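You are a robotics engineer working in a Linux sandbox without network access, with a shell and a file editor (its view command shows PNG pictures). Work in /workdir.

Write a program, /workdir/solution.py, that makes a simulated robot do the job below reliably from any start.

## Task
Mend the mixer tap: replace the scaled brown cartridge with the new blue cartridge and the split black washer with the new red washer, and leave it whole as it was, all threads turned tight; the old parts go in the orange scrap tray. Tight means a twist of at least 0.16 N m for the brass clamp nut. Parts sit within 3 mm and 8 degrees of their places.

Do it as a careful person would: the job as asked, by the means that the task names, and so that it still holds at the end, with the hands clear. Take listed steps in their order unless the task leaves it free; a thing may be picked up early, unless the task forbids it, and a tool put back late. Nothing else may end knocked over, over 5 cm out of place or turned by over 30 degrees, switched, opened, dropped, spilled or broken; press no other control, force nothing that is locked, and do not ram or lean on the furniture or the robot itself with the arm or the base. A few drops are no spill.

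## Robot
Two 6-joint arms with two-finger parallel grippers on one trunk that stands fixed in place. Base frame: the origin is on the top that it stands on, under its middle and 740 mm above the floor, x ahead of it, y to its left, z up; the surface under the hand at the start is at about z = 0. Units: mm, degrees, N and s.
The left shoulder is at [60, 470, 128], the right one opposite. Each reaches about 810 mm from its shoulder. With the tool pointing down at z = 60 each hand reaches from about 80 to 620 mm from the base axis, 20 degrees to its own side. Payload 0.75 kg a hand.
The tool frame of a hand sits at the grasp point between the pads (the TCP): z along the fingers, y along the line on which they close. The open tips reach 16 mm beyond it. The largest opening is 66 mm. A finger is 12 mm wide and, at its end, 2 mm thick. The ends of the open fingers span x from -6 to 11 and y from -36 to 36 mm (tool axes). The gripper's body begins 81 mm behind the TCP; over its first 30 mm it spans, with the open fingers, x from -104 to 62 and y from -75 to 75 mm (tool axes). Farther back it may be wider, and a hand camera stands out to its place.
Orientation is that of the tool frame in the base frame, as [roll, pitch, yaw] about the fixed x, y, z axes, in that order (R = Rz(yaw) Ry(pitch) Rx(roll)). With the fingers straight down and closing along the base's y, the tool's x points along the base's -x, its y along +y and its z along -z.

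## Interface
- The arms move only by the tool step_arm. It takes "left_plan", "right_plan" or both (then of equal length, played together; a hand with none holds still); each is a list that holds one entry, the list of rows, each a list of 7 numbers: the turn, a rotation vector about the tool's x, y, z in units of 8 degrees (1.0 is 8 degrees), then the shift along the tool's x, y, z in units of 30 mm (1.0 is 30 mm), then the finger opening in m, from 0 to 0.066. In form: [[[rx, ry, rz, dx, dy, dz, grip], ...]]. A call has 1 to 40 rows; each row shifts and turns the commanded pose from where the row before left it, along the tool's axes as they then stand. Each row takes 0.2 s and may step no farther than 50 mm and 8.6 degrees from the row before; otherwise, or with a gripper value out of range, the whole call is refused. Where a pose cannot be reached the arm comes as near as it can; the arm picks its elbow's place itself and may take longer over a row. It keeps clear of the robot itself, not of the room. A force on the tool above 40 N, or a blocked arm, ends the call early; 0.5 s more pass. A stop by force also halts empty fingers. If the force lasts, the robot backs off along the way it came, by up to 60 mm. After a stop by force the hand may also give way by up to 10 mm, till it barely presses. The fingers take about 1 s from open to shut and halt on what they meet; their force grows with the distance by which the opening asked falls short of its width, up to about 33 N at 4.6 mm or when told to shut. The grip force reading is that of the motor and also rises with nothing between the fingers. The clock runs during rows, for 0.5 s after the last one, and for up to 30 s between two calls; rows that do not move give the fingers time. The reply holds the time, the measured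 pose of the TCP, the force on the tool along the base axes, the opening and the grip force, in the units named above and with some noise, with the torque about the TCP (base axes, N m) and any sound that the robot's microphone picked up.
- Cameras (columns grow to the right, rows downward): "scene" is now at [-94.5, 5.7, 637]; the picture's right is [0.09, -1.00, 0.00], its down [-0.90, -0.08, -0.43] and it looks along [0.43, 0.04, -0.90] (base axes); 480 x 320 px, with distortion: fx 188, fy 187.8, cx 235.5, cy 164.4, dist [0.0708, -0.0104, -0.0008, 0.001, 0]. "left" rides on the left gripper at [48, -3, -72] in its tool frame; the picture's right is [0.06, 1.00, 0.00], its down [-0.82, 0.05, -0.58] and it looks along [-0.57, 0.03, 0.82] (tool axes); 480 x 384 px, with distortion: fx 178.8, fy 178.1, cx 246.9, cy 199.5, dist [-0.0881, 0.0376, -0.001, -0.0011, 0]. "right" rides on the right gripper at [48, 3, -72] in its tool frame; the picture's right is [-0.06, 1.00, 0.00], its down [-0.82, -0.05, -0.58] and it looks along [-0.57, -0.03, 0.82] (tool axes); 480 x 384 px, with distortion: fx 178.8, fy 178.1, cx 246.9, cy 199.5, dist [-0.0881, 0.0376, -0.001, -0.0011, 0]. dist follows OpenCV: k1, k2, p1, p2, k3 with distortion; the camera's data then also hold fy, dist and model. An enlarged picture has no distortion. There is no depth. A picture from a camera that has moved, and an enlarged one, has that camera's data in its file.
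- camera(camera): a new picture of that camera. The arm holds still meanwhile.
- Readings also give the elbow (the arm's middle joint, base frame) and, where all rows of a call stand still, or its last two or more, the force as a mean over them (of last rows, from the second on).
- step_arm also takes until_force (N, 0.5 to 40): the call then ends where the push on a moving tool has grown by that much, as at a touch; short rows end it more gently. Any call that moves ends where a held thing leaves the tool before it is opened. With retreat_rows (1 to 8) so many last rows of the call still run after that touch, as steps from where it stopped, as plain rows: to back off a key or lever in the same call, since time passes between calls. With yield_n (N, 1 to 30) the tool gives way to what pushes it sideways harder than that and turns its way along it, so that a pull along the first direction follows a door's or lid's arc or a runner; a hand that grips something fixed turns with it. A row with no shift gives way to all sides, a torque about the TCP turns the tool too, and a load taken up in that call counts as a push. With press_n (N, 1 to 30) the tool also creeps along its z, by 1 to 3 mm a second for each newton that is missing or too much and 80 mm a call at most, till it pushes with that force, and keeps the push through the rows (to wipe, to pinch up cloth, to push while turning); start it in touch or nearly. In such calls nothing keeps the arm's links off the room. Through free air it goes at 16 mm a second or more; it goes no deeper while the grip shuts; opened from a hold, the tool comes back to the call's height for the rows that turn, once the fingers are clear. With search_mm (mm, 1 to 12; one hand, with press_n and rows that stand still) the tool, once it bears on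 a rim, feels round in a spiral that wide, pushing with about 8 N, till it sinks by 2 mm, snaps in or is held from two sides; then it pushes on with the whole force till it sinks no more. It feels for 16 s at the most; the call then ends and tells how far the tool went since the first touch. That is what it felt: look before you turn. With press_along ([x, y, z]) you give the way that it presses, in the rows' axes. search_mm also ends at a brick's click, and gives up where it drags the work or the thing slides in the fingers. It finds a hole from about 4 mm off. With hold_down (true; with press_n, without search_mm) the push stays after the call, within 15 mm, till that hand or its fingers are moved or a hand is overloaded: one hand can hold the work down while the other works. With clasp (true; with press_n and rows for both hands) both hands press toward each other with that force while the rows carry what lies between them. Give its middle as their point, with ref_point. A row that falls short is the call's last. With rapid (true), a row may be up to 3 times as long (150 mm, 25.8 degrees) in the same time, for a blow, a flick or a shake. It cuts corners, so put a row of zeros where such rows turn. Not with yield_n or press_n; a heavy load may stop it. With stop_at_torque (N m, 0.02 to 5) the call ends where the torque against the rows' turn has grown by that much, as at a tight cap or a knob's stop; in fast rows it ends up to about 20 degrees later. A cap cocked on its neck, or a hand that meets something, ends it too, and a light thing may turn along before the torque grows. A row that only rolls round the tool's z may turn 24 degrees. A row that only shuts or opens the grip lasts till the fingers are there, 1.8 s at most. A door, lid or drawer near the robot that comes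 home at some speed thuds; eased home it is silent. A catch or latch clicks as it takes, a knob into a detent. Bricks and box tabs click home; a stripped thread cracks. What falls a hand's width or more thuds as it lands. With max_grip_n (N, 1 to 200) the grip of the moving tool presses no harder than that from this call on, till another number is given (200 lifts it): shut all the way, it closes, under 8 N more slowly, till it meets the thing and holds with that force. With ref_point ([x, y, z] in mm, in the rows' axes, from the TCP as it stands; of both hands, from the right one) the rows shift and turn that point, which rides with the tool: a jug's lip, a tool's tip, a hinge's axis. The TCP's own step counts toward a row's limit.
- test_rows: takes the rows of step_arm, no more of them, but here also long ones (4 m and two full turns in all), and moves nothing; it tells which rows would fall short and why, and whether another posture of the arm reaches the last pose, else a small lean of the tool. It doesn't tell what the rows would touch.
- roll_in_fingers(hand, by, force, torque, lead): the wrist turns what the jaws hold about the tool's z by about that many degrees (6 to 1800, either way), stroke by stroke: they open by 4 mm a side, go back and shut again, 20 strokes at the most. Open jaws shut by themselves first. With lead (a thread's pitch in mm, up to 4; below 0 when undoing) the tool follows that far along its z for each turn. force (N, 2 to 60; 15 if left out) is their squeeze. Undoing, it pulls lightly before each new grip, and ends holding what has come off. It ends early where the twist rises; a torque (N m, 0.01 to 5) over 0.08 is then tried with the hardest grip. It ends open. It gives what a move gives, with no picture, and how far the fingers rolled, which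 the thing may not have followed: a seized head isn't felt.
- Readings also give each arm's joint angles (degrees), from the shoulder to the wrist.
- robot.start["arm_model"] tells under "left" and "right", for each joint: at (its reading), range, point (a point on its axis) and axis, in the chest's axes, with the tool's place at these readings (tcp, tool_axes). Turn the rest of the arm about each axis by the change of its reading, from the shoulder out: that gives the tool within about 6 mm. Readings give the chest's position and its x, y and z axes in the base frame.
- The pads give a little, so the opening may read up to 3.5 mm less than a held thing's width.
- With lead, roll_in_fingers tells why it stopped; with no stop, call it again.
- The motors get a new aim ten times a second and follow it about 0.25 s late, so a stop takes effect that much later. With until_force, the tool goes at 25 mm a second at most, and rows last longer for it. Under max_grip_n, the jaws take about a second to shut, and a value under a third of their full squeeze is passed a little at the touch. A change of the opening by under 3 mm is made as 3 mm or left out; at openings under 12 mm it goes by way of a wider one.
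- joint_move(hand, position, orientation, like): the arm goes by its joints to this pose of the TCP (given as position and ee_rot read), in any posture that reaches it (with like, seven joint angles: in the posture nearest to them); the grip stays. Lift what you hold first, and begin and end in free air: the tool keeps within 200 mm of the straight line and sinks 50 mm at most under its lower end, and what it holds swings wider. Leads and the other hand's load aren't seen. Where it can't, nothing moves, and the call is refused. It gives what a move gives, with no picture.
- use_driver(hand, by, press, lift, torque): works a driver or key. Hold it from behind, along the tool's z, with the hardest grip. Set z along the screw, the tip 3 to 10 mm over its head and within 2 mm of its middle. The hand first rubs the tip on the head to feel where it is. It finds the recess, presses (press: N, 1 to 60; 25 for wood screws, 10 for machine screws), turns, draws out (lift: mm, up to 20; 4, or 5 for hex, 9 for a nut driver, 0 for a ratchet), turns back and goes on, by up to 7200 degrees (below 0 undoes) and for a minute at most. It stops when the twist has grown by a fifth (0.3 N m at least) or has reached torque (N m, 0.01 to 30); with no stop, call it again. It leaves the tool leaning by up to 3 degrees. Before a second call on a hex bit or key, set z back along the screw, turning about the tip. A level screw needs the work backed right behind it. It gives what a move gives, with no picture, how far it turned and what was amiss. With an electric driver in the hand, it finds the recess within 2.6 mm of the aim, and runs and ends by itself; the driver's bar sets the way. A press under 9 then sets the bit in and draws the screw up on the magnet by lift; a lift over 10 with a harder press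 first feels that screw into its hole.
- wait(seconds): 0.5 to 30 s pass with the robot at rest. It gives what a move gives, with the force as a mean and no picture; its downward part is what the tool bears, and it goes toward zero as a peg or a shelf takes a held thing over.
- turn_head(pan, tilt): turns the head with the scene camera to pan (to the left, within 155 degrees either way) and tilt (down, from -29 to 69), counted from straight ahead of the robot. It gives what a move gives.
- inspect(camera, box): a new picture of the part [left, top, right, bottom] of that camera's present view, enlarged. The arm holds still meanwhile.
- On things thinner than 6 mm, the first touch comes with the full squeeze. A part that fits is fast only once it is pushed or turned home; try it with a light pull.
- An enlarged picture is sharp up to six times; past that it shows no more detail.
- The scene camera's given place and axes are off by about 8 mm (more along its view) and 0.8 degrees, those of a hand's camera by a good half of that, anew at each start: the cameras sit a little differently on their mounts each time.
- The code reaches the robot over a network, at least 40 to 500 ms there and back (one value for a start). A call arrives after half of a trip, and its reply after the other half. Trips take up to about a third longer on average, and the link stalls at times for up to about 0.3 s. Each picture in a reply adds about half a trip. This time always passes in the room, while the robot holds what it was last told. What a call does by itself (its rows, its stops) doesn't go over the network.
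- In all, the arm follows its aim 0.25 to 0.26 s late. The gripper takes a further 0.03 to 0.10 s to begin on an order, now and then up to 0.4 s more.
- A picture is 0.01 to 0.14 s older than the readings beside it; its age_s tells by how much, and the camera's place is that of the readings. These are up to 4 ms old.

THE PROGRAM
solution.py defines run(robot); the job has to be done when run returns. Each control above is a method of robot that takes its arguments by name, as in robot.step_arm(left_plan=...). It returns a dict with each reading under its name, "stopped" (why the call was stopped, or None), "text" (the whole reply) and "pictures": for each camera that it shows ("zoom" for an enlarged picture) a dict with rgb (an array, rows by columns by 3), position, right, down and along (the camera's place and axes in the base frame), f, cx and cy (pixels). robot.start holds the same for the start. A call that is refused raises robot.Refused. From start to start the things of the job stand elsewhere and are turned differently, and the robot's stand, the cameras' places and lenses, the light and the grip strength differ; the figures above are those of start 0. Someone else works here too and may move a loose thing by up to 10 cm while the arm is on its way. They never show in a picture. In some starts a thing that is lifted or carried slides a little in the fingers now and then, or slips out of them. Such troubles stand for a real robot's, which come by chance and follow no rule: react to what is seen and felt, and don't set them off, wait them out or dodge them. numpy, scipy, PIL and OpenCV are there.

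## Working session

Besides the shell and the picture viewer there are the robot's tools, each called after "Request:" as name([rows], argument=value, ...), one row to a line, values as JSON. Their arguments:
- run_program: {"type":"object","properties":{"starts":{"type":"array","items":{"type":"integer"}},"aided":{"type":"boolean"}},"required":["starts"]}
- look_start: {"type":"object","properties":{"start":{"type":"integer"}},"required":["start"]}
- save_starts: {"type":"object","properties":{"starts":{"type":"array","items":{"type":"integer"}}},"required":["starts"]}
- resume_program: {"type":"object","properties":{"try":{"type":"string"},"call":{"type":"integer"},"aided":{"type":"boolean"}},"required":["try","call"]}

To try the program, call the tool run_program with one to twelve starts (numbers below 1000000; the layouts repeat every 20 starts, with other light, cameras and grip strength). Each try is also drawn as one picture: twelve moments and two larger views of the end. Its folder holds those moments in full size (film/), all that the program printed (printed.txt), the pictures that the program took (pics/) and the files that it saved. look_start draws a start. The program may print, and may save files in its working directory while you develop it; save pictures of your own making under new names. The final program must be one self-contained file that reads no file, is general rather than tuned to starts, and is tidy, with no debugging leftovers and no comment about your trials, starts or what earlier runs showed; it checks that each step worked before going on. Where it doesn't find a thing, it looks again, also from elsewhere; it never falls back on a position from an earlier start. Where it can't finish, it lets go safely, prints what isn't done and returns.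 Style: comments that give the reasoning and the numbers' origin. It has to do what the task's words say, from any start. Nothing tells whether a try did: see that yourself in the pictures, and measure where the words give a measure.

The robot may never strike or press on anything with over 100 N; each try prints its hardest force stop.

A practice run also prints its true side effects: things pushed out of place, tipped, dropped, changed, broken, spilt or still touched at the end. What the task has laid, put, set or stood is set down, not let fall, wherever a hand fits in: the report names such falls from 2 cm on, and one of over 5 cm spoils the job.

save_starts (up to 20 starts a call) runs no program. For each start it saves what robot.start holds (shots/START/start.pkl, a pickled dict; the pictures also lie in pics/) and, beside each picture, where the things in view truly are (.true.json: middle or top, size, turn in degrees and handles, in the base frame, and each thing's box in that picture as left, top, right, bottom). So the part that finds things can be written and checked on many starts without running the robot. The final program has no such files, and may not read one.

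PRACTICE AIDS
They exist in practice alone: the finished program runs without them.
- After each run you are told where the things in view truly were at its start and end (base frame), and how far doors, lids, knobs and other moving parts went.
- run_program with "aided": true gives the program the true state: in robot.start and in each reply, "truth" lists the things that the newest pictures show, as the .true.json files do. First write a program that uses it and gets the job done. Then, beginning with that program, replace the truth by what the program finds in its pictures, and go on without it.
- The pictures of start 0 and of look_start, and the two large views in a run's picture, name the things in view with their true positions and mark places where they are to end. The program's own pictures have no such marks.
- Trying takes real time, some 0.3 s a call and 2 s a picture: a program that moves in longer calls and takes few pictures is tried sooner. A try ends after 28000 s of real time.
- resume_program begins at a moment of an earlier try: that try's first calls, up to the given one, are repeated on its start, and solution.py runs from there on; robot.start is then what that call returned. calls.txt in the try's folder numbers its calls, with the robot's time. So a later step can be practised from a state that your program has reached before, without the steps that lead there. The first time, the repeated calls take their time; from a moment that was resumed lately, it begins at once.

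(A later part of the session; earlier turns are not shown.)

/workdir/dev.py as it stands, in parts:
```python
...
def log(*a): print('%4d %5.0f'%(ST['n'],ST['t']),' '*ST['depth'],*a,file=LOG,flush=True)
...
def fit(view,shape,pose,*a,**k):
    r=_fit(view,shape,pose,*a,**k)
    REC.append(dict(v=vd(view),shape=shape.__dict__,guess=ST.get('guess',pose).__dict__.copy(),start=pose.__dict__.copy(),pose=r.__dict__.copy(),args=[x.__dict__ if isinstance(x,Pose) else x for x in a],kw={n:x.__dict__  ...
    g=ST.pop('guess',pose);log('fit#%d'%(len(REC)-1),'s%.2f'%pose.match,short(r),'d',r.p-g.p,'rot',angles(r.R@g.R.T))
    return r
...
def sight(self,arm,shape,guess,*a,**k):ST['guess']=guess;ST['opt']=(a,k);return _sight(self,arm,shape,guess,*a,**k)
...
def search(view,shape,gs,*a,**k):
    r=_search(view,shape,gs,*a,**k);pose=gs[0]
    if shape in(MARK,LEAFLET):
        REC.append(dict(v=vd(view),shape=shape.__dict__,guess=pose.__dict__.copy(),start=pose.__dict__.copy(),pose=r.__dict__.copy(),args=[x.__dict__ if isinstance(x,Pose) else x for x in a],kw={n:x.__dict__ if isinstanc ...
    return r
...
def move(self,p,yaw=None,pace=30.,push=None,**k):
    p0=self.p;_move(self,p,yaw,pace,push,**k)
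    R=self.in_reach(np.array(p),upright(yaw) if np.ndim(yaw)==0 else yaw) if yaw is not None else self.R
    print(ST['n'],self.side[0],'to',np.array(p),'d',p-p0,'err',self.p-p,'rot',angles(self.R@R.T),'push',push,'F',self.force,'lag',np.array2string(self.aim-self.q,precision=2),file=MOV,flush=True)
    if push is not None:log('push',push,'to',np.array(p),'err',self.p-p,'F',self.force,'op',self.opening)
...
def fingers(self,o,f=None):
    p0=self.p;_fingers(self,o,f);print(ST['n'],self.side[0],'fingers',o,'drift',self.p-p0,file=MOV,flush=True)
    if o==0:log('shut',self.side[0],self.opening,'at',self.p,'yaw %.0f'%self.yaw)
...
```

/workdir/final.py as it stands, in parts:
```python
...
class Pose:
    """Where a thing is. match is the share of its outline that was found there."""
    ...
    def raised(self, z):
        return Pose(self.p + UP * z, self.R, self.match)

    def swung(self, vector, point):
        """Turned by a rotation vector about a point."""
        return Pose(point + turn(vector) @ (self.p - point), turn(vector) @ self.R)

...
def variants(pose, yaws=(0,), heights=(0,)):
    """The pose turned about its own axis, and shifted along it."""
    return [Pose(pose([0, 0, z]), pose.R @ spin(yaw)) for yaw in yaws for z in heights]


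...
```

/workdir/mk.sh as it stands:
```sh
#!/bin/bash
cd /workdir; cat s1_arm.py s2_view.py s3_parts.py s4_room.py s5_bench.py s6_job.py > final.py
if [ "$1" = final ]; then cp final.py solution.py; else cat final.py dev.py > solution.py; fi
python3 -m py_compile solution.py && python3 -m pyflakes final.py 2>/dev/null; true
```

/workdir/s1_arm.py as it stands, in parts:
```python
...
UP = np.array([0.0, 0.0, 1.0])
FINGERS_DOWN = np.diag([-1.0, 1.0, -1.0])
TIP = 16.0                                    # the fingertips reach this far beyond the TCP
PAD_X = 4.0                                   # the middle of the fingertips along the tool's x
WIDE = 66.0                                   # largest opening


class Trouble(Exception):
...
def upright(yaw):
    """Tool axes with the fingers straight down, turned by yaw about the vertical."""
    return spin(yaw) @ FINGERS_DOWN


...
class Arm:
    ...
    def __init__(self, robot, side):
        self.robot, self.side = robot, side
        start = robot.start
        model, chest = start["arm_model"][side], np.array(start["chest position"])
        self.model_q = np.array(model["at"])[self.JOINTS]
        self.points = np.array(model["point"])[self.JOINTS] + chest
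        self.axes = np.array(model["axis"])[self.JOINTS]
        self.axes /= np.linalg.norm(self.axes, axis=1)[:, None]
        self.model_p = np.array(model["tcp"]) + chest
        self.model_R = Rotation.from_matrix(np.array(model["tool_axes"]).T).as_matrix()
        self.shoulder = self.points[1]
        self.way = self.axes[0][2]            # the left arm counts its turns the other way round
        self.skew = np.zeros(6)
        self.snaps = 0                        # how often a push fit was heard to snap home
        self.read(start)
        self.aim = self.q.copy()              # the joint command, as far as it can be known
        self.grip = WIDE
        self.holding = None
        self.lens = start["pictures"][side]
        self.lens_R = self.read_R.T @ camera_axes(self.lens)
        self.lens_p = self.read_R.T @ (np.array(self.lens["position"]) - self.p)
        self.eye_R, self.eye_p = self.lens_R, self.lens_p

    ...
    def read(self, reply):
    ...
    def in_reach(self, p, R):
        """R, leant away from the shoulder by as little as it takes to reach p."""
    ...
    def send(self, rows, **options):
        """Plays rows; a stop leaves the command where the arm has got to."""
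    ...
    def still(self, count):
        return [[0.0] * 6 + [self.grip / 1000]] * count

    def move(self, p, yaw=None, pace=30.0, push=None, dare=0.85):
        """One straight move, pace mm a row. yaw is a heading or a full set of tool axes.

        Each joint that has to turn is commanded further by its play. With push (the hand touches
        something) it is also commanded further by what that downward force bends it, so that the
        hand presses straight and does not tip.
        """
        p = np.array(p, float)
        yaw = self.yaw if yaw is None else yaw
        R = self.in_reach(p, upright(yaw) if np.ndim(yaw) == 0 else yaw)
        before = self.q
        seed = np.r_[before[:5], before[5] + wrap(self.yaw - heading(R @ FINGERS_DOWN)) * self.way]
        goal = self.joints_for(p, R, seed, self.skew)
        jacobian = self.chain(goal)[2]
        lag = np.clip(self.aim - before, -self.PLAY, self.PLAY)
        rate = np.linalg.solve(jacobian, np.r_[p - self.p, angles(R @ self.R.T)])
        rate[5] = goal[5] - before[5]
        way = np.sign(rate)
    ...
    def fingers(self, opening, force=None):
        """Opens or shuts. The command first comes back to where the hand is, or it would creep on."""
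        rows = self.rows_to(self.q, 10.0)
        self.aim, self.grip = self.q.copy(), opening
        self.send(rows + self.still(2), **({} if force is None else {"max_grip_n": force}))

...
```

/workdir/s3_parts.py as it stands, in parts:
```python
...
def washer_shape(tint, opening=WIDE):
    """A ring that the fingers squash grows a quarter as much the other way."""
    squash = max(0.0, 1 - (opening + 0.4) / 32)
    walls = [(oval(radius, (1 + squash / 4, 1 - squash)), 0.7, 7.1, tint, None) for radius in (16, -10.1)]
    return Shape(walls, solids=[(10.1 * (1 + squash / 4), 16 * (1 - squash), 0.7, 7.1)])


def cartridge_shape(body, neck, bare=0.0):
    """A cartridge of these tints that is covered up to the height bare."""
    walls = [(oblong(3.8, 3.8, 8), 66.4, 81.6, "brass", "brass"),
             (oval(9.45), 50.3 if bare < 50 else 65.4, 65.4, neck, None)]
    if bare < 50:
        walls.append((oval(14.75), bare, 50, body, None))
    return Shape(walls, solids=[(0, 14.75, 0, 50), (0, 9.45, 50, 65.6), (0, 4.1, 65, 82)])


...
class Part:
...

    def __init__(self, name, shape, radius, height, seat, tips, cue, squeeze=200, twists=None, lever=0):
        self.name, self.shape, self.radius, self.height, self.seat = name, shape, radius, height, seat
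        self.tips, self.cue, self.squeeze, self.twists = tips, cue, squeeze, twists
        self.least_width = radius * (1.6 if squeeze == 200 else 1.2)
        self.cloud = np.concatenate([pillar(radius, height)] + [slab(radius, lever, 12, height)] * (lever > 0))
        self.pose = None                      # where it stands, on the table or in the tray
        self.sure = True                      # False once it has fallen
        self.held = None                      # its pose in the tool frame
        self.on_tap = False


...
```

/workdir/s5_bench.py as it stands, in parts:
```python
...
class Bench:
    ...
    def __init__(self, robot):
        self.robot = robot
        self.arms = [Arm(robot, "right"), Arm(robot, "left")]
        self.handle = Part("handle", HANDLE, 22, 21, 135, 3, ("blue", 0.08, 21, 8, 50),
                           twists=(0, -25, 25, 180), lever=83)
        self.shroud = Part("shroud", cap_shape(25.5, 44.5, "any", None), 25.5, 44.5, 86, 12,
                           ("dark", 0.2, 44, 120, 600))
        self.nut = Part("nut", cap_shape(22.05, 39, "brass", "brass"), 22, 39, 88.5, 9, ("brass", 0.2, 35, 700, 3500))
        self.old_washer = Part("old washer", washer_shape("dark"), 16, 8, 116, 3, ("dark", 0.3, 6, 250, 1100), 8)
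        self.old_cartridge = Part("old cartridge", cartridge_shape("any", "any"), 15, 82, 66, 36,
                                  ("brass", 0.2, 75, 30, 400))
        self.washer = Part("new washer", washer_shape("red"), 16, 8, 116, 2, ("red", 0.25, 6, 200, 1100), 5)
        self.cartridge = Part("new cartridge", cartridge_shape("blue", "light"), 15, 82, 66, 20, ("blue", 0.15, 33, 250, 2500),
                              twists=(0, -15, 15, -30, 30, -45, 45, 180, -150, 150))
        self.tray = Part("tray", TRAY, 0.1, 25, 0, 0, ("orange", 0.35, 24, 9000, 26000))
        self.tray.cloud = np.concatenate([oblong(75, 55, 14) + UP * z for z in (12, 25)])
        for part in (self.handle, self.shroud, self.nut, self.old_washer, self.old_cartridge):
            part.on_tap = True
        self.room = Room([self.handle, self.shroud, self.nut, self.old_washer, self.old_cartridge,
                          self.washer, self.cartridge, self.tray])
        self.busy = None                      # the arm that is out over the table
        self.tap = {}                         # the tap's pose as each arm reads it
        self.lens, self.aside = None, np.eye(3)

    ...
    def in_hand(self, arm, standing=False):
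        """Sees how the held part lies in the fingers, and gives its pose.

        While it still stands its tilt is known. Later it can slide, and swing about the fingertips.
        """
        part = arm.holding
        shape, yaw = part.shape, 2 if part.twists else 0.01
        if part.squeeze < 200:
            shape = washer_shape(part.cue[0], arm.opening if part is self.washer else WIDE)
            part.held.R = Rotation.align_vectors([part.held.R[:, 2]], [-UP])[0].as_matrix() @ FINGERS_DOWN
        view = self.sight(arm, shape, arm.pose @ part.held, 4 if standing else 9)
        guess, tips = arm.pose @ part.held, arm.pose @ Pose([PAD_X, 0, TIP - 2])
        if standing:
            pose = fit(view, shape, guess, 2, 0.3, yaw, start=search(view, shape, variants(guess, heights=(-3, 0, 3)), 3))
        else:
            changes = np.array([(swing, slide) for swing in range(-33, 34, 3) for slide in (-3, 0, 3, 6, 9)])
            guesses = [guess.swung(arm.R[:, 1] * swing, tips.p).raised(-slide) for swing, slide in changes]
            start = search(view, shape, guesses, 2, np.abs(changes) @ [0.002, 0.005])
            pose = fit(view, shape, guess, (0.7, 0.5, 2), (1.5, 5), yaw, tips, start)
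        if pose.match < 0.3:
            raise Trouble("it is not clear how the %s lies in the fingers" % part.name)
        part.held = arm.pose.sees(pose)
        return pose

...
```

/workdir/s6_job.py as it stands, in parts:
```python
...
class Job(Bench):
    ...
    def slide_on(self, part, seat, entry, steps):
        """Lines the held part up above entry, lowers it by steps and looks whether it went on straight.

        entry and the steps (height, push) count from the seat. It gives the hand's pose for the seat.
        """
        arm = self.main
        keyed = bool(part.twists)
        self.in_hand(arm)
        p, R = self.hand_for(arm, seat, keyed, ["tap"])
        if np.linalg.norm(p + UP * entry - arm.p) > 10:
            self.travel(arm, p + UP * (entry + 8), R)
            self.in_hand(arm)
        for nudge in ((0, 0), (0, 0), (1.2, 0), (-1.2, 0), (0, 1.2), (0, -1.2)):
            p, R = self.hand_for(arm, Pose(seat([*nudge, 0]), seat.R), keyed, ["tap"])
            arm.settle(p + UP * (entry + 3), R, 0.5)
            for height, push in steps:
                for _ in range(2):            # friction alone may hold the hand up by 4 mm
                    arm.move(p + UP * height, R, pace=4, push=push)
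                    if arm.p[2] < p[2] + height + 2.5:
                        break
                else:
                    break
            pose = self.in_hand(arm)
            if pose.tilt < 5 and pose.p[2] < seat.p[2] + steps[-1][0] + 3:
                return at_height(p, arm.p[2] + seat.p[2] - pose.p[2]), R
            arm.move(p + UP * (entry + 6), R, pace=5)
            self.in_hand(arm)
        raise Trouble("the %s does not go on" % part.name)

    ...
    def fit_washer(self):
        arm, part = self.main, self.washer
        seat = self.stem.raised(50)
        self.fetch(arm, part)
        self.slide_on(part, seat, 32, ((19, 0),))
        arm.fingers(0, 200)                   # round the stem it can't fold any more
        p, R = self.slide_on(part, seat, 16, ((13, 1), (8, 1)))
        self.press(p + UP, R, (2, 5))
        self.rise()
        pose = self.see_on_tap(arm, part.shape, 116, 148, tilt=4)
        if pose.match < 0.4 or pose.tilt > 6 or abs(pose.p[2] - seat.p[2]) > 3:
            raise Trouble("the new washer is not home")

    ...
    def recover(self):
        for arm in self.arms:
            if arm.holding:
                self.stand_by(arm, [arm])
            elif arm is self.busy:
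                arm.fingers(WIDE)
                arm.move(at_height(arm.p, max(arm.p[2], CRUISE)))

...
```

View /tmp/m.png

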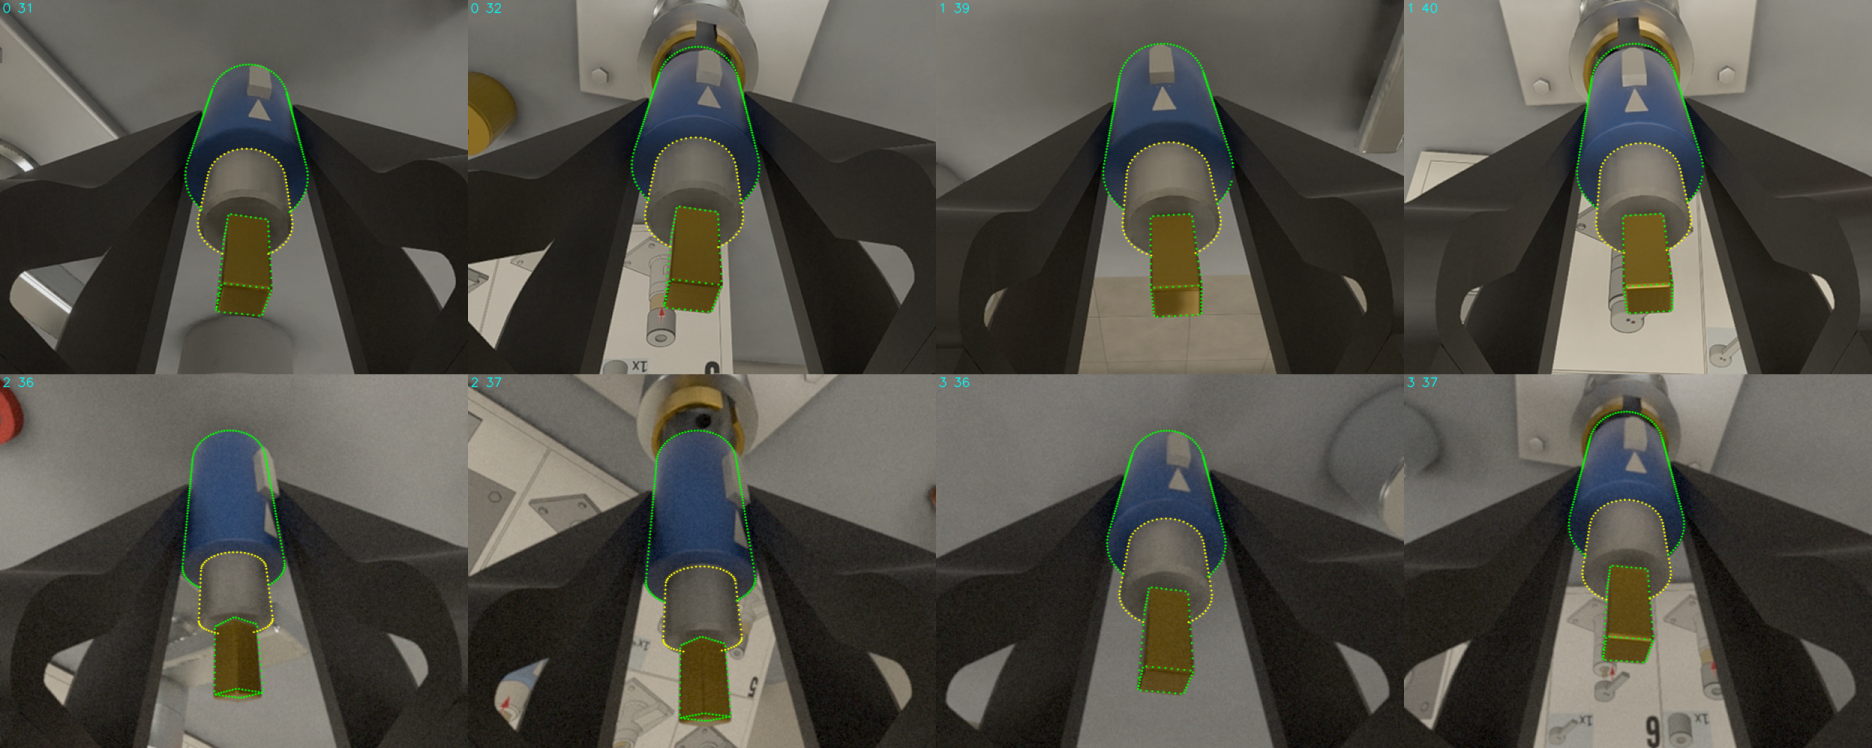

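```bash
cd /workdir && cat > ed.py <<'E'
def sub(f,a,b,n=1):
    s=open(f).read();assert s.count(a)>=1,(f,a);open(f,'w').write(s.replace(a,b) if n==0 else s.replace(a,b,n))
E
python3 - <<'E'
from ed import sub
sub('s1_arm.py','''        yaw = self.yaw if yaw is None else yaw
''','''        yaw = self.R if yaw is None else yaw
''',0)
sub('s1_arm.py','''        self.aim, self.grip = self.q.copy(), opening
        self.send(rows + self.still(2), **({} if force is None else {"max_grip_n": force}))''','''        self.aim, self.grip, self.squeeze = self.q.copy(), opening, force or self.squeeze
        self.send(rows + self.still(2), max_grip_n=self.squeeze)''')
sub('s1_arm.py','''        self.grip = WIDE
''','''        self.grip, self.squeeze = WIDE, FIRM
''')
sub('s1_arm.py','''WIDE = 66.0                                   # largest opening
''','''WIDE = 66.0                                   # largest opening
FIRM = 200                                    # this limit on the grip force lifts it
''')
sub('s3_parts.py','squeeze=200','squeeze=FIRM');sub('s3_parts.py','squeeze == 200','squeeze == FIRM')
sub('s3_parts.py','''def cartridge_shape(body, neck, bare=0.0):
    """A cartridge of these tints that''','''def cartridge_shape(body, bare=0.0):
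    """A cartridge with a body of this tint that''')
sub('s3_parts.py','65.4, neck, None','65.4, "any", None')
for f in('s5_bench.py','s6_job.py'):
    s=open(f).read().replace('cartridge_shape("any", "any"','cartridge_shape("any"').replace('cartridge_shape("blue", "light"','cartridge_shape("blue"');open(f,'w').write(s)
s=open('s5_bench.py').read()
a=s.index('        if part.squeeze < 200:');b=s.index('        if pose.match < 0.3:')
s=s[:a]+'''        if part is self.washer and arm.squeeze < FIRM:
            shape = washer_shape("red", arm.opening)
            part.held.R = Rotation.align_vectors([part.held.R[:, 2]], [-UP])[0].as_matrix() @ FINGERS_DOWN
        view = self.sight(arm, shape, arm.pose @ part.held, 5)
        guess, tips = arm.pose @ part.held, arm.pose @ Pose([PAD_X, 0, TIP - 2])
        if standing:
            pose = fit(view, shape, guess, 2, 0.3, yaw, start=search(view, shape, variants(guess, heights=(-3, 0, 3)), 3))
        else:
            pose = fit(view, shape, guess, (0.7, 0.5, 2), (1.5, 5), yaw, tips)
            if pose.match < 0.85 * part.held.match:
                view = self.sight(arm, shape, guess, 8 + 0.4 * (part.height - part.tips))
                changes = np.array([(swing, slide) for swing in range(-33, 34, 3) for slide in (-3, 0, 3, 6, 9)])
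                guesses = [guess.swung(arm.R[:, 1] * swing, tips.p).raised(-slide) for swing, slide in changes]
                start = search(view, shape, guesses, 2, np.abs(changes) @ [0.002, 0.005])
                other = fit(view, shape, guess, (0.7, 0.5, 2), (1.5, 5), yaw, tips, start)
                pose = other if other.match > pose.match + 0.05 else pose
'''+s[b:]
open('s5_bench.py','w').write(s)
sub('s6_job.py','''        arm.fingers(0, 200)                   # round the stem it can't fold any more
''','''        arm.fingers(0, FIRM)                  # round the stem it can't fold any more
''')
sub('s6_job.py','''            if arm.holding:
                self.stand_by''','''            if arm.holding:
                arm.fingers(0, arm.holding.squeeze)
                self.stand_by''')
sub('s6_job.py','for nudge in ((0, 0), (0, 0), (1.2, 0)','for nudge in ((0, 0), (0, 0), (0, 0), (1.2, 0)')
sub('dev.py',"R=self.in_reach(np.array(p),upright(yaw) if np.ndim(yaw)==0 else yaw) if yaw is not None else self.R","R=self.in_reach(np.array(p),upright(yaw) if np.ndim(yaw)==0 else yaw) if yaw is not None else self.R")
E
./mk.sh
```

```text
(no output)
```

Request:
run_program(starts=[6,7,8,9,10,11,12,13,14,15,16,17], aided=true)

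```text
start 6: the program ran to its end; ended at 595 s after 476 calls; force stops 0; side effects: none; picture: runs/031_start6/film.png
truly, at the start (base frame, mm): new blue cartridge middle [141.0, -213.0, 41.0], turned 115.0 degrees; new red washer middle [216.0, -268.0, 4.0], turned -72.0 degrees; chrome shroud middle [180.0, -50.0, 108.0], turned -90.0 degrees; mixer handle middle [149.0, -50.0, 145.0], turned -90.0 degrees; scrap tray top [147.0, 260.0, 4.0], turned -95.0 degrees; leaflet middle [459.0, -134.0, 133.0], turned -72.0 degrees; orange scrap tray middle [147.0, 260.0, 13.0], turned -95.0 degrees
truly, at the end (base frame, mm): new blue cartridge middle [179.0, -50.0, 107.0], turned -87.0 degrees; new red washer middle [180.0, -50.0, 120.0], turned -132.0 degrees; chrome shroud middle [180.0, -50.0, 108.0], turned -91.0 degrees; mixer handle middle [150.0, -51.0, 145.0], turned -88.0 degrees; scaled brown cartridge middle [142.0, 233.0, 45.0], turned -54.0 degrees; split black washer middle [148.0, 289.0, 8.0], turned -135.0 degrees; scrap tray top [147.0, 260.0, 4.0], turned -95.0 degrees; orange scrap tray middle [147.0, 260.0, 13.0], turned -95.0 degrees; leaflet middle [459.0, -134.0, 133.0], turned -72.0 degrees

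start 7: the program ran to its end; ended at 1228 s after 810 calls; force stops 1, the hardest at 49 N; side effects: none; picture: runs/031_start7/film.png
truly, at the start (base frame, mm): new blue cartridge middle [237.0, 75.0, 41.0], turned 101.0 degrees; new red washer middle [76.0, -253.0, 4.0], turned 8.0 degrees; chrome shroud middle [180.0, -50.0, 108.0], turned -90.0 degrees; mixer handle middle [149.0, -50.0, 145.0], turned -90.0 degrees; scrap tray top [193.0, 217.0, 4.0], turned -125.0 degrees; leaflet middle [412.0, -37.0, 133.0], turned -94.0 degrees; orange scrap tray middle [193.0, 217.0, 13.0], turned -125.0 degrees
truly, at the end (base frame, mm): new blue cartridge middle [179.0, -50.0, 107.0], turned -91.0 degrees; new red washer middle [180.0, -51.0, 120.0], turned 8.0 degrees; brass clamp nut middle [180.0, -50.0, 108.0], turned 43.0 degrees; chrome shroud middle [170.0, -209.0, 22.0], turned -90.0 degrees; mixer handle middle [211.0, -318.0, 11.0], turned -91.0 degrees; scaled brown cartridge middle [177.0, 195.0, 45.0], turned -54.0 degrees; split black washer middle [212.0, 243.0, 8.0], turned -91.0 degrees; scrap tray top [193.0, 217.0, 4.0], turned -125.0 degrees; leaflet middle [412.0, -37.0, 133.0], turned -94.0 degrees; orange scrap tray middle [193.0, 217.0, 13.0], turned -125.0 degrees
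EXC <run_path>.Trouble: the nut is not home

start 8: the program ran to its end; ended at 756 s after 587 calls; force stops 1, the hardest at 48 N; side effects: none; picture: runs/031_start8/film.png
truly, at the start (base frame, mm): new blue cartridge middle [416.0, -177.0, 41.0], turned 123.0 degrees; new red washer middle [278.0, -239.0, 4.0], turned -155.0 degrees; chrome shroud middle [330.0, -100.0, 108.0], turned -90.0 degrees; mixer handle middle [299.0, -100.0, 145.0], turned -90.0 degrees; scrap tray top [287.0, 160.0, 4.0], turned -74.0 degrees; orange scrap tray middle [287.0, 160.0, 13.0], turned -74.0 degrees; leaflet middle [670.0, -227.0, 133.0], turned -92.0 degrees
truly, at the end (base frame, mm): new red washer middle [329.0, -100.0, 120.0], turned -144.0 degrees; chrome shroud middle [330.0, -100.0, 108.0], turned -44.0 degrees; mixer handle middle [299.0, -99.0, 145.0], turned -92.0 degrees; scaled brown cartridge middle [295.0, 132.0, 45.0], turned -134.0 degrees; split black washer middle [277.0, 192.0, 8.0], turned -93.0 degrees; scrap tray top [288.0, 159.0, 4.0], turned -74.0 degrees; orange scrap tray middle [288.0, 159.0, 13.0], turned -74.0 degrees

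start 9: the program ran to its end; ended at 804 s after 583 calls; force stops 0; side effects: none; picture: runs/031_start9/film.png
truly, at the start (base frame, mm): new blue cartridge middle [157.0, -159.0, 41.0], turned -97.0 degrees; new red washer middle [301.0, -284.0, 4.0], turned -8.0 degrees; chrome shroud middle [330.0, -50.0, 108.0], turned -90.0 degrees; mixer handle middle [299.0, -50.0, 145.0], turned -90.0 degrees; scrap tray top [260.0, 108.0, 4.0], turned -127.0 degrees; orange scrap tray middle [260.0, 108.0, 13.0], turned -127.0 degrees; leaflet middle [561.0, -25.0, 133.0], turned -75.0 degrees
truly, at the end (base frame, mm): new blue cartridge middle [328.0, -50.0, 107.0], turned -90.0 degrees; new red washer middle [329.0, -50.0, 120.0], turned -28.0 degrees; chrome shroud middle [330.0, -50.0, 108.0], turned -91.0 degrees; mixer handle middle [299.0, -50.0, 145.0], turned -90.0 degrees; scaled brown cartridge middle [238.0, 91.0, 45.0], turned -160.0 degrees; split black washer middle [273.0, 139.0, 8.0], turned 134.0 degrees; scrap tray top [255.0, 114.0, 4.0], turned -123.0 degrees; orange scrap tray middle [255.0, 114.0, 13.0], turned -123.0 degrees

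start 10: the program ran to its end; ended at 384 s after 239 calls; force stops 1, the hardest at 40 N; side effects: none; picture: runs/031_start10/film.png
truly, at the start (base frame, mm): new blue cartridge middle [143.0, -43.0, 41.0], turned -92.0 degrees; new red washer middle [375.0, -165.0, 4.0], turned 98.0 degrees; chrome shroud middle [330.0, 0.0, 108.0], turned -90.0 degrees; mixer handle middle [299.0, 0.0, 145.0], turned -90.0 degrees; scrap tray top [194.0, 145.0, 4.0], turned -112.0 degrees; orange scrap tray middle [194.0, 145.0, 13.0], turned -112.0 degrees; leaflet middle [600.0, -8.0, 133.0], turned -74.0 degrees
truly, at the end (base frame, mm): new blue cartridge middle [143.0, -43.0, 41.0], turned -92.0 degrees; new red washer middle [375.0, -165.0, 4.0], turned 98.0 degrees; brass clamp nut middle [90.0, -178.0, 19.0], turned 167.0 degrees; chrome shroud middle [350.0, -268.0, 22.0], turned -90.0 degrees; mixer handle middle [238.0, -187.0, 11.0], turned -90.0 degrees; scaled brown cartridge middle [347.0, 240.0, 41.0], turned -90.0 degrees; split black washer middle [206.0, 174.0, 8.0], turned -44.0 degrees; scrap tray top [194.0, 145.0, 4.0], turned -112.0 degrees; orange scrap tray middle [194.0, 145.0, 13.0], turned -112.0 degrees; leaflet middle [600.0, -8.0, 133.0], turned -74.0 degrees
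EXC <run_path>.Trouble: the fingers did not close on the old cartridge

start 11: the program ran to its end; ended at 821 s after 682 calls; force stops 0; side effects: none; picture: runs/031_start11/film.png
truly, at the start (base frame, mm): new blue cartridge middle [377.0, -132.0, 41.0], turned 72.0 degrees; new red washer middle [252.0, -215.0, 4.0], turned 10.0 degrees; chrome shroud middle [280.0, -50.0, 108.0], turned -90.0 degrees; mixer handle middle [249.0, -50.0, 145.0], turned -90.0 degrees; scrap tray top [386.0, 223.0, 4.0], turned -89.0 degrees; orange scrap tray middle [386.0, 223.0, 13.0], turned -89.0 degrees; leaflet middle [568.0, 68.0, 133.0], turned -86.0 degrees
truly, at the end (base frame, mm): new blue cartridge middle [279.0, -50.0, 107.0], turned -90.0 degrees; new red washer middle [279.0, -50.0, 120.0], turned 8.0 degrees; chrome shroud middle [280.0, -50.0, 108.0], turned -46.0 degrees; mixer handle middle [249.0, -49.0, 145.0], turned -91.0 degrees; scaled brown cartridge middle [387.0, 194.0, 45.0], turned -147.0 degrees; split black washer middle [385.0, 252.0, 8.0], turned -74.0 degrees; scrap tray top [387.0, 223.0, 4.0], turned -89.0 degrees; orange scrap tray middle [387.0, 223.0, 13.0], turned -89.0 degrees

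start 12: the program ran to its end; ended at 417 s after 299 calls; force stops 0; side effects: none; picture: runs/031_start12/film.png
truly, at the start (base frame, mm): new blue cartridge middle [61.0, -126.0, 41.0], turned -164.0 degrees; new red washer middle [80.0, -29.0, 4.0], turned 107.0 degrees; chrome shroud middle [230.0, 0.0, 108.0], turned -90.0 degrees; mixer handle middle [199.0, 0.0, 145.0], turned -90.0 degrees; scrap tray top [162.0, 278.0, 4.0], turned -80.0 degrees; leaflet middle [433.0, -40.0, 133.0], turned -99.0 degrees; orange scrap tray middle [162.0, 278.0, 13.0], turned -80.0 degrees
truly, at the end (base frame, mm): new blue cartridge middle [228.0, 0.0, 107.0], turned -90.0 degrees; new red washer middle [80.0, -29.0, 4.0], turned 107.0 degrees; brass clamp nut middle [369.0, -335.0, 19.0], turned 73.0 degrees; chrome shroud middle [248.0, -323.0, 22.0], turned -105.0 degrees; mixer handle middle [153.0, -213.0, 11.0], turned -90.0 degrees; scaled brown cartridge middle [164.0, 249.0, 45.0], turned -135.0 degrees; split black washer middle [157.0, 308.0, 8.0], turned -105.0 degrees; scrap tray top [163.0, 278.0, 4.0], turned -80.0 degrees; leaflet middle [433.0, -40.0, 133.0], turned -99.0 degrees; orange scrap tray middle [163.0, 278.0, 13.0], turned -80.0 degrees
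EXC <run_path>.Trouble: there is no room to take the new washer

start 13: the program ran to its end; ended at 426 s after 310 calls; force stops 0; side effects: none; picture: runs/031_start13/film.png
truly, at the start (base frame, mm): new blue cartridge middle [150.0, -126.0, 41.0], turned -114.0 degrees; new red washer middle [180.0, -229.0, 4.0], turned 1.0 degrees; chrome shroud middle [280.0, -50.0, 108.0], turned -90.0 degrees; mixer handle middle [249.0, -50.0, 145.0], turned -90.0 degrees; scrap tray top [327.0, 245.0, 4.0], turned -94.0 degrees; leaflet middle [554.0, -162.0, 133.0], turned -104.0 degrees; orange scrap tray middle [327.0, 245.0, 13.0], turned -94.0 degrees
truly, at the end (base frame, mm): new blue cartridge middle [150.0, -126.0, 41.0], turned -114.0 degrees; new red washer middle [180.0, -229.0, 4.0], turned 1.0 degrees; brass clamp nut middle [241.0, -319.0, 19.0], turned -153.0 degrees; chrome shroud middle [291.0, -220.0, 22.0], turned -90.0 degrees; mixer handle middle [40.0, -202.0, 11.0], turned -90.0 degrees; scaled brown cartridge middle [98.0, -37.0, 14.0], turned -82.0 degrees; split black washer middle [324.0, 267.0, 8.0], turned -134.0 degrees; scrap tray top [322.0, 237.0, 4.0], turned -93.0 degrees; orange scrap tray middle [322.0, 237.0, 13.0], turned -93.0 degrees; leaflet middle [554.0, -162.0, 133.0], turned -104.0 degrees
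EXC <run_path>.Trouble: there is no room to take the old cartridge

start 14: the program ran to its end; ended at 902 s after 550 calls; force stops 0; side effects: none; picture: runs/031_start14/film.png
truly, at the start (base frame, mm): new blue cartridge middle [234.0, -266.0, 41.0], turned 173.0 degrees; new red washer middle [269.0, -368.0, 4.0], turned -87.0 degrees; chrome shroud middle [230.0, -100.0, 108.0], turned -90.0 degrees; mixer handle middle [199.0, -100.0, 145.0], turned -90.0 degrees; scrap tray top [112.0, 204.0, 4.0], turned -67.0 degrees; leaflet middle [428.0, -218.0, 133.0], turned -86.0 degrees
truly, at the end (base frame, mm): chrome shroud middle [230.0, -100.0, 108.0], turned -90.0 degrees; mixer handle middle [199.0, -99.0, 145.0], turned -92.0 degrees; scaled brown cartridge middle [123.0, 180.0, 45.0], turned -128.0 degrees; split black washer middle [101.0, 232.0, 8.0], turned -163.0 degrees; scrap tray top [112.0, 204.0, 4.0], turned -67.0 degrees; orange scrap tray middle [112.0, 204.0, 13.0], turned -67.0 degrees; leaflet middle [428.0, -218.0, 133.0], turned -86.0 degrees

start 15: the program ran to its end; ended at 750 s after 579 calls; force stops 0; side effects: none; picture: runs/031_start15/film.png
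truly, at the start (base frame, mm): new blue cartridge middle [162.0, -269.0, 41.0], turned -73.0 degrees; new red washer middle [319.0, -309.0, 4.0], turned 0.0 degrees; chrome shroud middle [330.0, -50.0, 108.0], turned -90.0 degrees; mixer handle middle [299.0, -50.0, 145.0], turned -90.0 degrees; scrap tray top [286.0, 219.0, 4.0], turned -112.0 degrees; orange scrap tray middle [286.0, 219.0, 13.0], turned -112.0 degrees; leaflet middle [578.0, -180.0, 133.0], turned -80.0 degrees
truly, at the end (base frame, mm): new blue cartridge middle [329.0, -50.0, 107.0], turned -87.0 degrees; new red washer middle [330.0, -50.0, 120.0], turned 30.0 degrees; chrome shroud middle [330.0, -50.0, 108.0], turned -90.0 degrees; mixer handle middle [300.0, -51.0, 145.0], turned -88.0 degrees; scaled brown cartridge middle [275.0, 192.0, 45.0], turned -57.0 degrees; split black washer middle [297.0, 247.0, 8.0], turned -135.0 degrees; scrap tray top [287.0, 218.0, 4.0], turned -112.0 degrees; orange scrap tray middle [287.0, 218.0, 13.0], turned -112.0 degrees; leaflet middle [578.0, -180.0, 133.0], turned -80.0 degrees

start 16: the program ran to its end; ended at 783 s after 606 calls; force stops 0; side effects: none; picture: runs/031_start16/film.png
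truly, at the start (base frame, mm): new blue cartridge middle [181.0, -334.0, 41.0], turned -21.0 degrees; new red washer middle [279.0, -288.0, 4.0], turned -41.0 degrees; chrome shroud middle [330.0, -100.0, 108.0], turned -90.0 degrees; mixer handle middle [299.0, -100.0, 145.0], turned -90.0 degrees; scrap tray top [178.0, 145.0, 4.0], turned -89.0 degrees; leaflet middle [555.0, -196.0, 133.0], turned -102.0 degrees
truly, at the end (base frame, mm): chrome shroud middle [330.0, -100.0, 108.0], turned -90.0 degrees; mixer handle middle [299.0, -100.0, 145.0], turned -91.0 degrees; scaled brown cartridge middle [182.0, 116.0, 45.0], turned -41.0 degrees; split black washer middle [180.0, 179.0, 8.0], turned -132.0 degrees; scrap tray top [178.0, 144.0, 4.0], turned -89.0 degrees; orange scrap tray middle [178.0, 144.0, 13.0], turned -89.0 degrees; leaflet middle [555.0, -196.0, 133.0], turned -102.0 degrees

start 17: the program ran to its end; ended at 595 s after 497 calls; force stops 0; side effects: none; picture: runs/031_start17/film.png
truly, at the start (base frame, mm): new blue cartridge middle [154.0, -67.0, 41.0], turned -80.0 degrees; new red washer middle [170.0, -262.0, 4.0], turned 0.0 degrees; chrome shroud middle [280.0, 0.0, 108.0], turned -90.0 degrees; mixer handle middle [249.0, 0.0, 145.0], turned -90.0 degrees; scrap tray top [335.0, 186.0, 4.0], turned -126.0 degrees; orange scrap tray middle [335.0, 186.0, 13.0], turned -126.0 degrees; leaflet middle [577.0, 83.0, 133.0], turned -91.0 degrees
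truly, at the end (base frame, mm): new blue cartridge middle [279.0, 0.0, 107.0], turned -93.0 degrees; new red washer middle [280.0, -1.0, 120.0], turned -3.0 degrees; chrome shroud middle [280.0, 0.0, 108.0], turned -89.0 degrees; mixer handle middle [250.0, 1.0, 145.0], turned -92.0 degrees; scaled brown cartridge middle [313.0, 161.0, 45.0], turned -74.0 degrees; split black washer middle [351.0, 211.0, 8.0], turned -89.0 degrees; scrap tray top [335.0, 186.0, 4.0], turned -126.0 degrees; orange scrap tray middle [335.0, 186.0, 13.0], turned -126.0 degrees
```

```bash
cd /workdir; cat > tr.sh <<'E'
#!/bin/bash
# tr.sh RUN : troubles per start
for d in runs/$1_start*; do echo "== ${d##*start} $(tail -1 $d/log.txt | awk '{print $1,$2,$5}')"; grep "!!\|STOP\|thud" $d/log.txt | grep -v "torque grew" | sed 's/; the commanded.*//; s/(the readings.*//' | awk '{k=$1; if(k!=last || /STOP|HEARD/ || prev ~ /STOP|HEARD/) print; last=k; prev=$0}' | tr -s ' ' | cut -c1-140; done
E
chmod +x tr.sh; ./tr.sh 031
```

```text
== 10 239 384 252
 201 327 STOP stopped in row 1 (left hand): the force on the tool passed its limit at 40 N 
 201 327 !! pull_off Trouble the left arm was stopped on its way
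 229 369 !! pull_off Trouble the fingers did not close on the old cartridge
 239 384 !! pull_off Trouble the fingers did not close on the old cartridge
== 11 682 821 580
 374 462 !! slide_on Trouble the new cartridge does not go on
== 12 299 417 285
 290 408 !! pick Trouble there is no room to take the new washer
 295 413 !! pick Trouble there is no room to take the new washer
 299 417 !! pick Trouble there is no room to take the new washer
== 13 310 426 290
 236 326 STOP stopped in row 10 (right hand): the held thing left the tool
 236 326 !! pull_off Lost the old cartridge slipped out of the fingers
 306 422 !! pick Trouble there is no room to take the old cartridge
 310 426 !! pick Trouble there is no room to take the old cartridge
== 14 550 901 597
== 15 579 750 515
== 16 606 783 571
 352 475 !! pick Trouble the new washer has gone from under the hand
== 17 497 595 421
== 6 476 595 430
== 7 810 1227 747
 137 240 STOP stopped in row 6 (right hand): the force on the tool passed its limit at 49 N 
 137 240 !! unscrew Lost the nut slipped out of the fingers
 499 764 !! locate Trouble the new cartridge is not in sight
 810 1227 !! fit_nut Trouble the nut is not home
== 8 587 756 509
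 508 646 STOP stopped in row 2 (right hand): the force on the tool passed its limit at 48 N 
 508 646 !! pick Trouble the right arm was stopped on its way
 529 678 !! pick Trouble the fingers did not close on the handle
== 9 583 804 554
```

```bash
cd /workdir && cat > lg.sh <<'E'
#!/bin/bash
# lg.sh RUN START FROM TO [moves]
awk -v a=$3 -v b=$4 '$1+0>=a && $1+0<=b' runs/$1_start$2/${5:-log}.txt | grep -v "> in_hand\|< in_hand\|< see_on\|< confirm\|look drift" | tr -s ' ' | sed 's/\[ /[/g; s/; the commanded.*//' | cut -c1-${W:-130}
E
chmod +x lg.sh; ./lg.sh 031 7 100 160; ./lg.sh 031 7 130 138 moves; echo; ./lg.sh 031 7 800 810
```

```text
 100 157 T chrome shroud [170.0, -209.0, 22.0] y -90.0 t 0 [0.0, 45.0]
 100 157 fit#12 s0.67 P[180.4 -50.0 88.9] y-179 t0.2 m0.72 d [-1.9 -1.1 2.8] rot [-0.1 -0.2 -0.0]
 100 157 > pull_off r nut P[180.3 -49.9 88.9] y-179 t0.0 m0.72
 103 162 > unscrew r P[180.3 -49.9 88.9] y-179 t0.0 m0.00
 107 168 shut r 42.6 at [181.6 -50.6 114.3] yaw -58
 108 172 roll -270 twist -0.07 p [180.7 -50.6 114.8] F [2.2 6.6 1.4] q5 -133.8 aim -134.2 op 42.8
 114 183 shut r 42.8 at [182.3 -51.4 112.7] yaw -57
 115 187 roll -270 twist -0.05 p [180.0 -50.9 113.8] F [0.2 2.8 0.2] q5 -135.2 aim -135.4 op 42.8
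 120 197 shut r 42.8 at [182.2 -51.1 113.2] yaw -56
 121 201 roll -270 twist -0.11 p [180.5 -50.6 113.9] F [0.9 5.1 1.2] q5 -135.3 aim -135.7 op 42.8
 124 208 shut r 42.6 at [181.4 -49.7 114.3] yaw -56
 125 212 roll -270 twist -0.03 p [181.2 -49.7 115.2] F [-1.7 -4.3 -0.1] q5 -134.9 aim -135.1 op 42.6
 130 223 shut r 42.8 at [181.3 -49.5 113.7] yaw -56
 131 226 roll -270 twist 0.03 p [182.0 -49.6 113.8] F [-0.8 -1.2 0.2] q5 -136.1 aim -136.0 op 42.8
 132 229 push 0 to [182.0 -49.6 123.8] err [-0.4 -1.5 -4.1] F [0.5 0.7 -7.6] op 42.8
 136 238 shut r 42.8 at [182.2 -51.2 113.1] yaw -56
 137 240 STOP stopped in row 6 (right hand): the force on the tool passed its limit at 49 N (the readings are from after the stop)
 137 240 !! unscrew Lost the nut slipped out of the fingers
 137 240 !! pull_off Lost the nut slipped out of the fingers
 137 240 !! park Lost the nut slipped out of the fingers
 137 240 > recover
 139 245 > park nut
 139 245 > see_on_tap r 88.50 148
 144 251 T brass clamp nut [180.0, -50.0, 112.0] y 136.0 t 0 [93.0, 132.0]
 144 251 T scaled brown cartridge [179.0, -50.0, 107.0] y -90.0 t 0 [66.0, 148.0]
 144 251 T split black washer [180.0, -50.0, 120.0] y -90.0 t 0 [116.0, 124.0]
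 144 251 fit#13 s0.72 P[180.6 -50.2 93.0] y-179 t0.3 m0.77 d [0.3 -0.3 4.1] rot [-0.1 -0.3 -0.0]
 144 251 > pull_off r nut P[180.4 -50.1 93.0] y-179 t0.0 m0.77
 147 256 > unscrew r P[180.4 -50.1 93.0] y-179 t0.0 m0.00
 152 264 shut r 43.9 at [181.9 -50.5 117.7] yaw -57
 153 267 roll -270 twist -0.06 p [180.9 -50.3 118.2] F [-0.2 -2.5 -0.6] q5 -134.2 aim -134.5 op 43.9
 156 275 shut r 43.9 at [181.7 -50.4 119.3] yaw -57
 157 278 roll -270 twist 0.02 p [181.4 -50.0 119.9] F [0.2 1.0 -0.3] q5 -134.9 aim -135.1 op 43.9
130 r fingers 0 drift [-0.5 0.2 -0.3]
132 r to [182.0 -49.6 123.8] d [0.0 0.0 10.0] err [-0.4 -1.5 -4.1] rot [0.0 0.0 0.0] push 0 F [0.5 0.7 -7.6] lag [0.01 -0.94 -0.63
133 r fingers 62 drift [0.7 0.7 0.6]
135 r to [182.1 -50.7 113.9] d [0.4 -0.3 -5.5] err [0.8 0.2 -0.8] rot [0.5 -0.1 -0.1] push None F [1.1 3.8 3.4] lag [-0.20 0.78 0.
136 r fingers 0 drift [-0.7 -0.7 0.0]
138 r fingers 66.0 drift [10.0 -1.0 0.0]

 800 1213 roll 3 twist 0.32 p [182.7 -46.0 120.1] F [0.4 -2.4 0.5] q5 9.2 aim 11.6 op 43.9
 801 1214 roll 3 twist 0.43 p [182.9 -46.1 120.0] F [0.1 -4.2 -0.2] q5 12.0 aim 14.6 op 43.9
 802 1215 roll 3 twist 0.44 p [183.1 -46.2 120.0] F [-1.1 -8.7 -1.0] q5 14.8 aim 17.6 op 43.9
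 804 1219 > see_on_tap r 88.50 148
 810 1227 T brass clamp nut [180.0, -50.0, 108.0] y 43.0 t 0 [89.0, 127.0]
 810 1227 fit#178 s0.42 P[180.2 -50.2 89.4] y-179 t0.3 m0.70 d [-0.2 -0.0 -3.6] rot [-0.2 -0.2 0.0]
 810 1227 !! fit_nut Trouble the nut is not home
 810 1227 Traceback Traceback (most recent call last):
 810 1227 END real 747
```

```bash
cd /workdir && ./lg.sh 031 8 496 545; echo; ./lg.sh 031 10 188 239 ; ./lg.sh 031 10 196 202 moves
```

```text
 497 634 fit#77 s0.88 P[327.0 -101.6 66.7] y177 t0.4 m1.00 d [-0.2 0.3 -0.5] rot [0.1 -0.4 -2.1]
 497 634 > fetch r handle
 498 635 > locate r handle
 498 635 > confirm r handle P[171.2 -199.9 0.0] y179 t0.0 m0.00
 502 638 fit#78 s0.56 P[158.0 -202.5 -0.7] y100 t0.0 m0.50 d [0.6 0.6 -0.7] rot [-0.0 0.0 -0.4]
 502 638 > pick r handle
 506 644 fit#79 s0.51 P[163.1 -203.1 1.0] y100 t0.0 m0.52 d [5.1 -0.6 1.6] rot [-0.0 -0.0 -0.3]
 508 646 STOP stopped in row 2 (right hand): the force on the tool passed its limit at 48 N (the readings are from after the stop)
 508 646 !! pick Trouble the right arm was stopped on its way
 508 646 !! fetch Trouble the right arm was stopped on its way
 508 646 !! fit_handle Trouble the right arm was stopped on its way
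 508 646 > recover
 510 650 > fit_handle
 510 650 > see_on_tap r 66 148
 515 655 fit#80 s0.87 P[327.0 -101.6 66.9] y176 t0.5 m0.99 d [-0.2 0.3 -0.3] rot [0.2 -0.4 -2.2]
 515 655 > fetch r handle
 516 657 > locate r handle
 516 657 > confirm r handle P[163.1 -203.1 1.0] y100 t0.0 m0.52
 520 660 fit#81 s0.58 P[155.3 -192.5 0.2] y23 t0.0 m0.50 d [0.3 -0.6 -0.8] rot [0.0 0.0 0.6]
 520 660 > pick r handle
 524 671 fit#82 s0.49 P[158.4 -196.3 0.7] y22 t0.0 m0.51 d [3.1 -3.8 0.5] rot [-0.0 0.0 -0.4]
 528 676 shut r 16.0 at [154.3 -198.3 18.3] yaw -157
 529 678 !! pick Trouble the fingers did not close on the handle
 529 678 !! fetch Trouble the fingers did not close on the handle
 529 678 !! fit_handle Trouble the fingers did not close on the handle
 529 678 > recover
 531 681 > fit_handle
 531 681 > see_on_tap r 66 148
 536 690 T mixer handle [155.0, -195.0, 11.0] y -66.0 t 0 [0.0, 21.0]
 536 690 fit#83 s0.88 P[327.3 -101.2 67.0] y177 t0.6 m0.99 d [0.1 0.7 -0.2] rot [0.3 -0.5 -2.0]
 536 690 > fetch r handle
 537 692 > locate r handle
 537 692 > confirm r handle P[158.4 -196.3 0.7] y22 t0.0 m0.51
 541 698 fit#84 s1.00 P[182.1 -187.0 -0.4] y-157 t0.0 m1.00 d [-0.1 0.0 -1.1] rot [0.0 -0.0 -0.1]
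 541 698 > pick r handle
 545 706 fit#85 s1.00 P[179.9 -186.6 0.3] y-157 t0.0 m1.00 d [-2.2 0.4 0.7] rot [-0.0 -0.0 0.2]

 197 322 shut l 28.7 at [334.3 -1.9 115.0] yaw 0
 198 322 fit#22 s0.95 P[330.1 -1.7 63.6] y179 t0.7 m0.71 d [0.2 0.3 1.0] rot [0.7 0.1 0.0]
 201 327 STOP stopped in row 1 (left hand): the force on the tool passed its limit at 40 N (the readings are from after the stop)
 201 327 !! pull_off Trouble the left arm was stopped on its way
 201 327 !! scrap Trouble the left arm was stopped on its way
 201 327 > recover
 202 329 shut l 28.6 at [333.8 -1.1 147.6] yaw 0
 202 329 > stand_by l (l)
 202 329 > put l P[350.0 240.0 0.0] y179 t0.0 m0.00
 203 329 T scaled brown cartridge [328.0, 1.0, 140.0] y -90.0 t 1 [98.0, 181.0]
 203 329 fit#23 s0.71 P[328.3 0.0 95.4] y179 t1.4 m0.83 d [-0.3 -0.3 -0.9] rot [-0.9 0.0 0.1]
 206 333 T scaled brown cartridge [349.0, 241.0, 198.0] y -90.0 t 2 [156.0, 240.0]
 206 333 fit#24 s0.83 P[353.0 240.9 155.9] y180 t2.2 m0.82 d [1.6 0.6 0.3] rot [0.4 -1.6 0.0]
 210 340 push 0 to [354.9 239.9 57.4] err [-0.7 0.0 -0.8] F [1.2 -1.0 4.6] op 28.6
 211 341 push 0 to [354.9 239.9 55.4] err [-1.1 1.2 -0.9] F [-5.3 2.2 0.6] op 28.6
 212 342 push 0 to [354.9 239.9 53.4] err [0.7 -0.3 1.1] F [-0.7 0.7 2.8] op 28.6
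 213 344 push 0 to [354.9 239.9 51.4] err [-0.7 -0.4 -0.1] F [1.4 -0.4 3.1] op 28.6
 214 345 push 0 to [354.9 239.9 49.4] err [-0.9 -0.2 1.0] F [1.0 -1.9 9.1] op 28.6
 215 346 push 0 to [354.9 239.9 47.4] err [0.1 -0.6 3.1] F [0.2 -1.3 13.3] op 28.6
 218 351 > scrap old cartridge -1
 218 351 > see_on_tap l 66 148
 224 360 fit#25 s0.17 P[326.5 -2.5 61.7] y179 t0.0 m0.15 d [-3.7 -0.7 -0.0] rot [-0.0 0.0 -0.1]
 224 360 > pull_off l old cartridge P[326.5 -2.5 61.7] y179 t0.0 m0.15
 228 367 shut l 0.0 at [330.2 -3.2 115.5] yaw 0
 229 369 !! pull_off Trouble the fingers did not close on the old cartridge
 229 369 !! scrap Trouble the fingers did not close on the old cartridge
 229 369 > recover
 231 372 > scrap old cartridge -1
 231 372 > see_on_tap l 66 148
 234 375 fit#26 s0.15 P[327.3 -1.5 61.9] y179 t0.0 m0.16 d [-2.9 0.3 0.1] rot [-0.0 0.0 0.1]
 234 375 > pull_off l old cartridge P[327.3 -1.5 61.9] y179 t0.0 m0.16
 238 382 shut l 0.0 at [330.6 -1.3 112.8] yaw 0
 239 384 !! pull_off Trouble the fingers did not close on the old cartridge
 239 384 !! scrap Trouble the fingers did not close on the old cartridge
 239 384 Traceback Traceback (most recent call last):
 239 384 END real 252
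196 l to [333.9 -2.3 114.6] d [0.6 -1.1 -0.0] err [0.8 -0.5 0.3] rot [-0.1 -0.1 -0.0] push None F [-1.5 0.7 -0.1] lag [-0.07 0.47 
197 l fingers 0 drift [-0.4 0.9 0.1]
199 l to [334.6 -2.0 154.6] d [0.0 0.0 39.6] err [-1.2 -0.0 -15.0] rot [1.4 0.9 -0.1] push None F [-13.3 24.5 -21.8] lag [-0.01 0.
200 l to [334.6 -2.0 156.6] d [1.2 0.0 17.0] err [-1.4 -0.1 -14.0] rot [1.4 0.9 -0.1] push None F [12.3 -21.6 -16.8] lag [-0.20 -0
202 l fingers 0 drift [0.0 0.0 -0.2]
```

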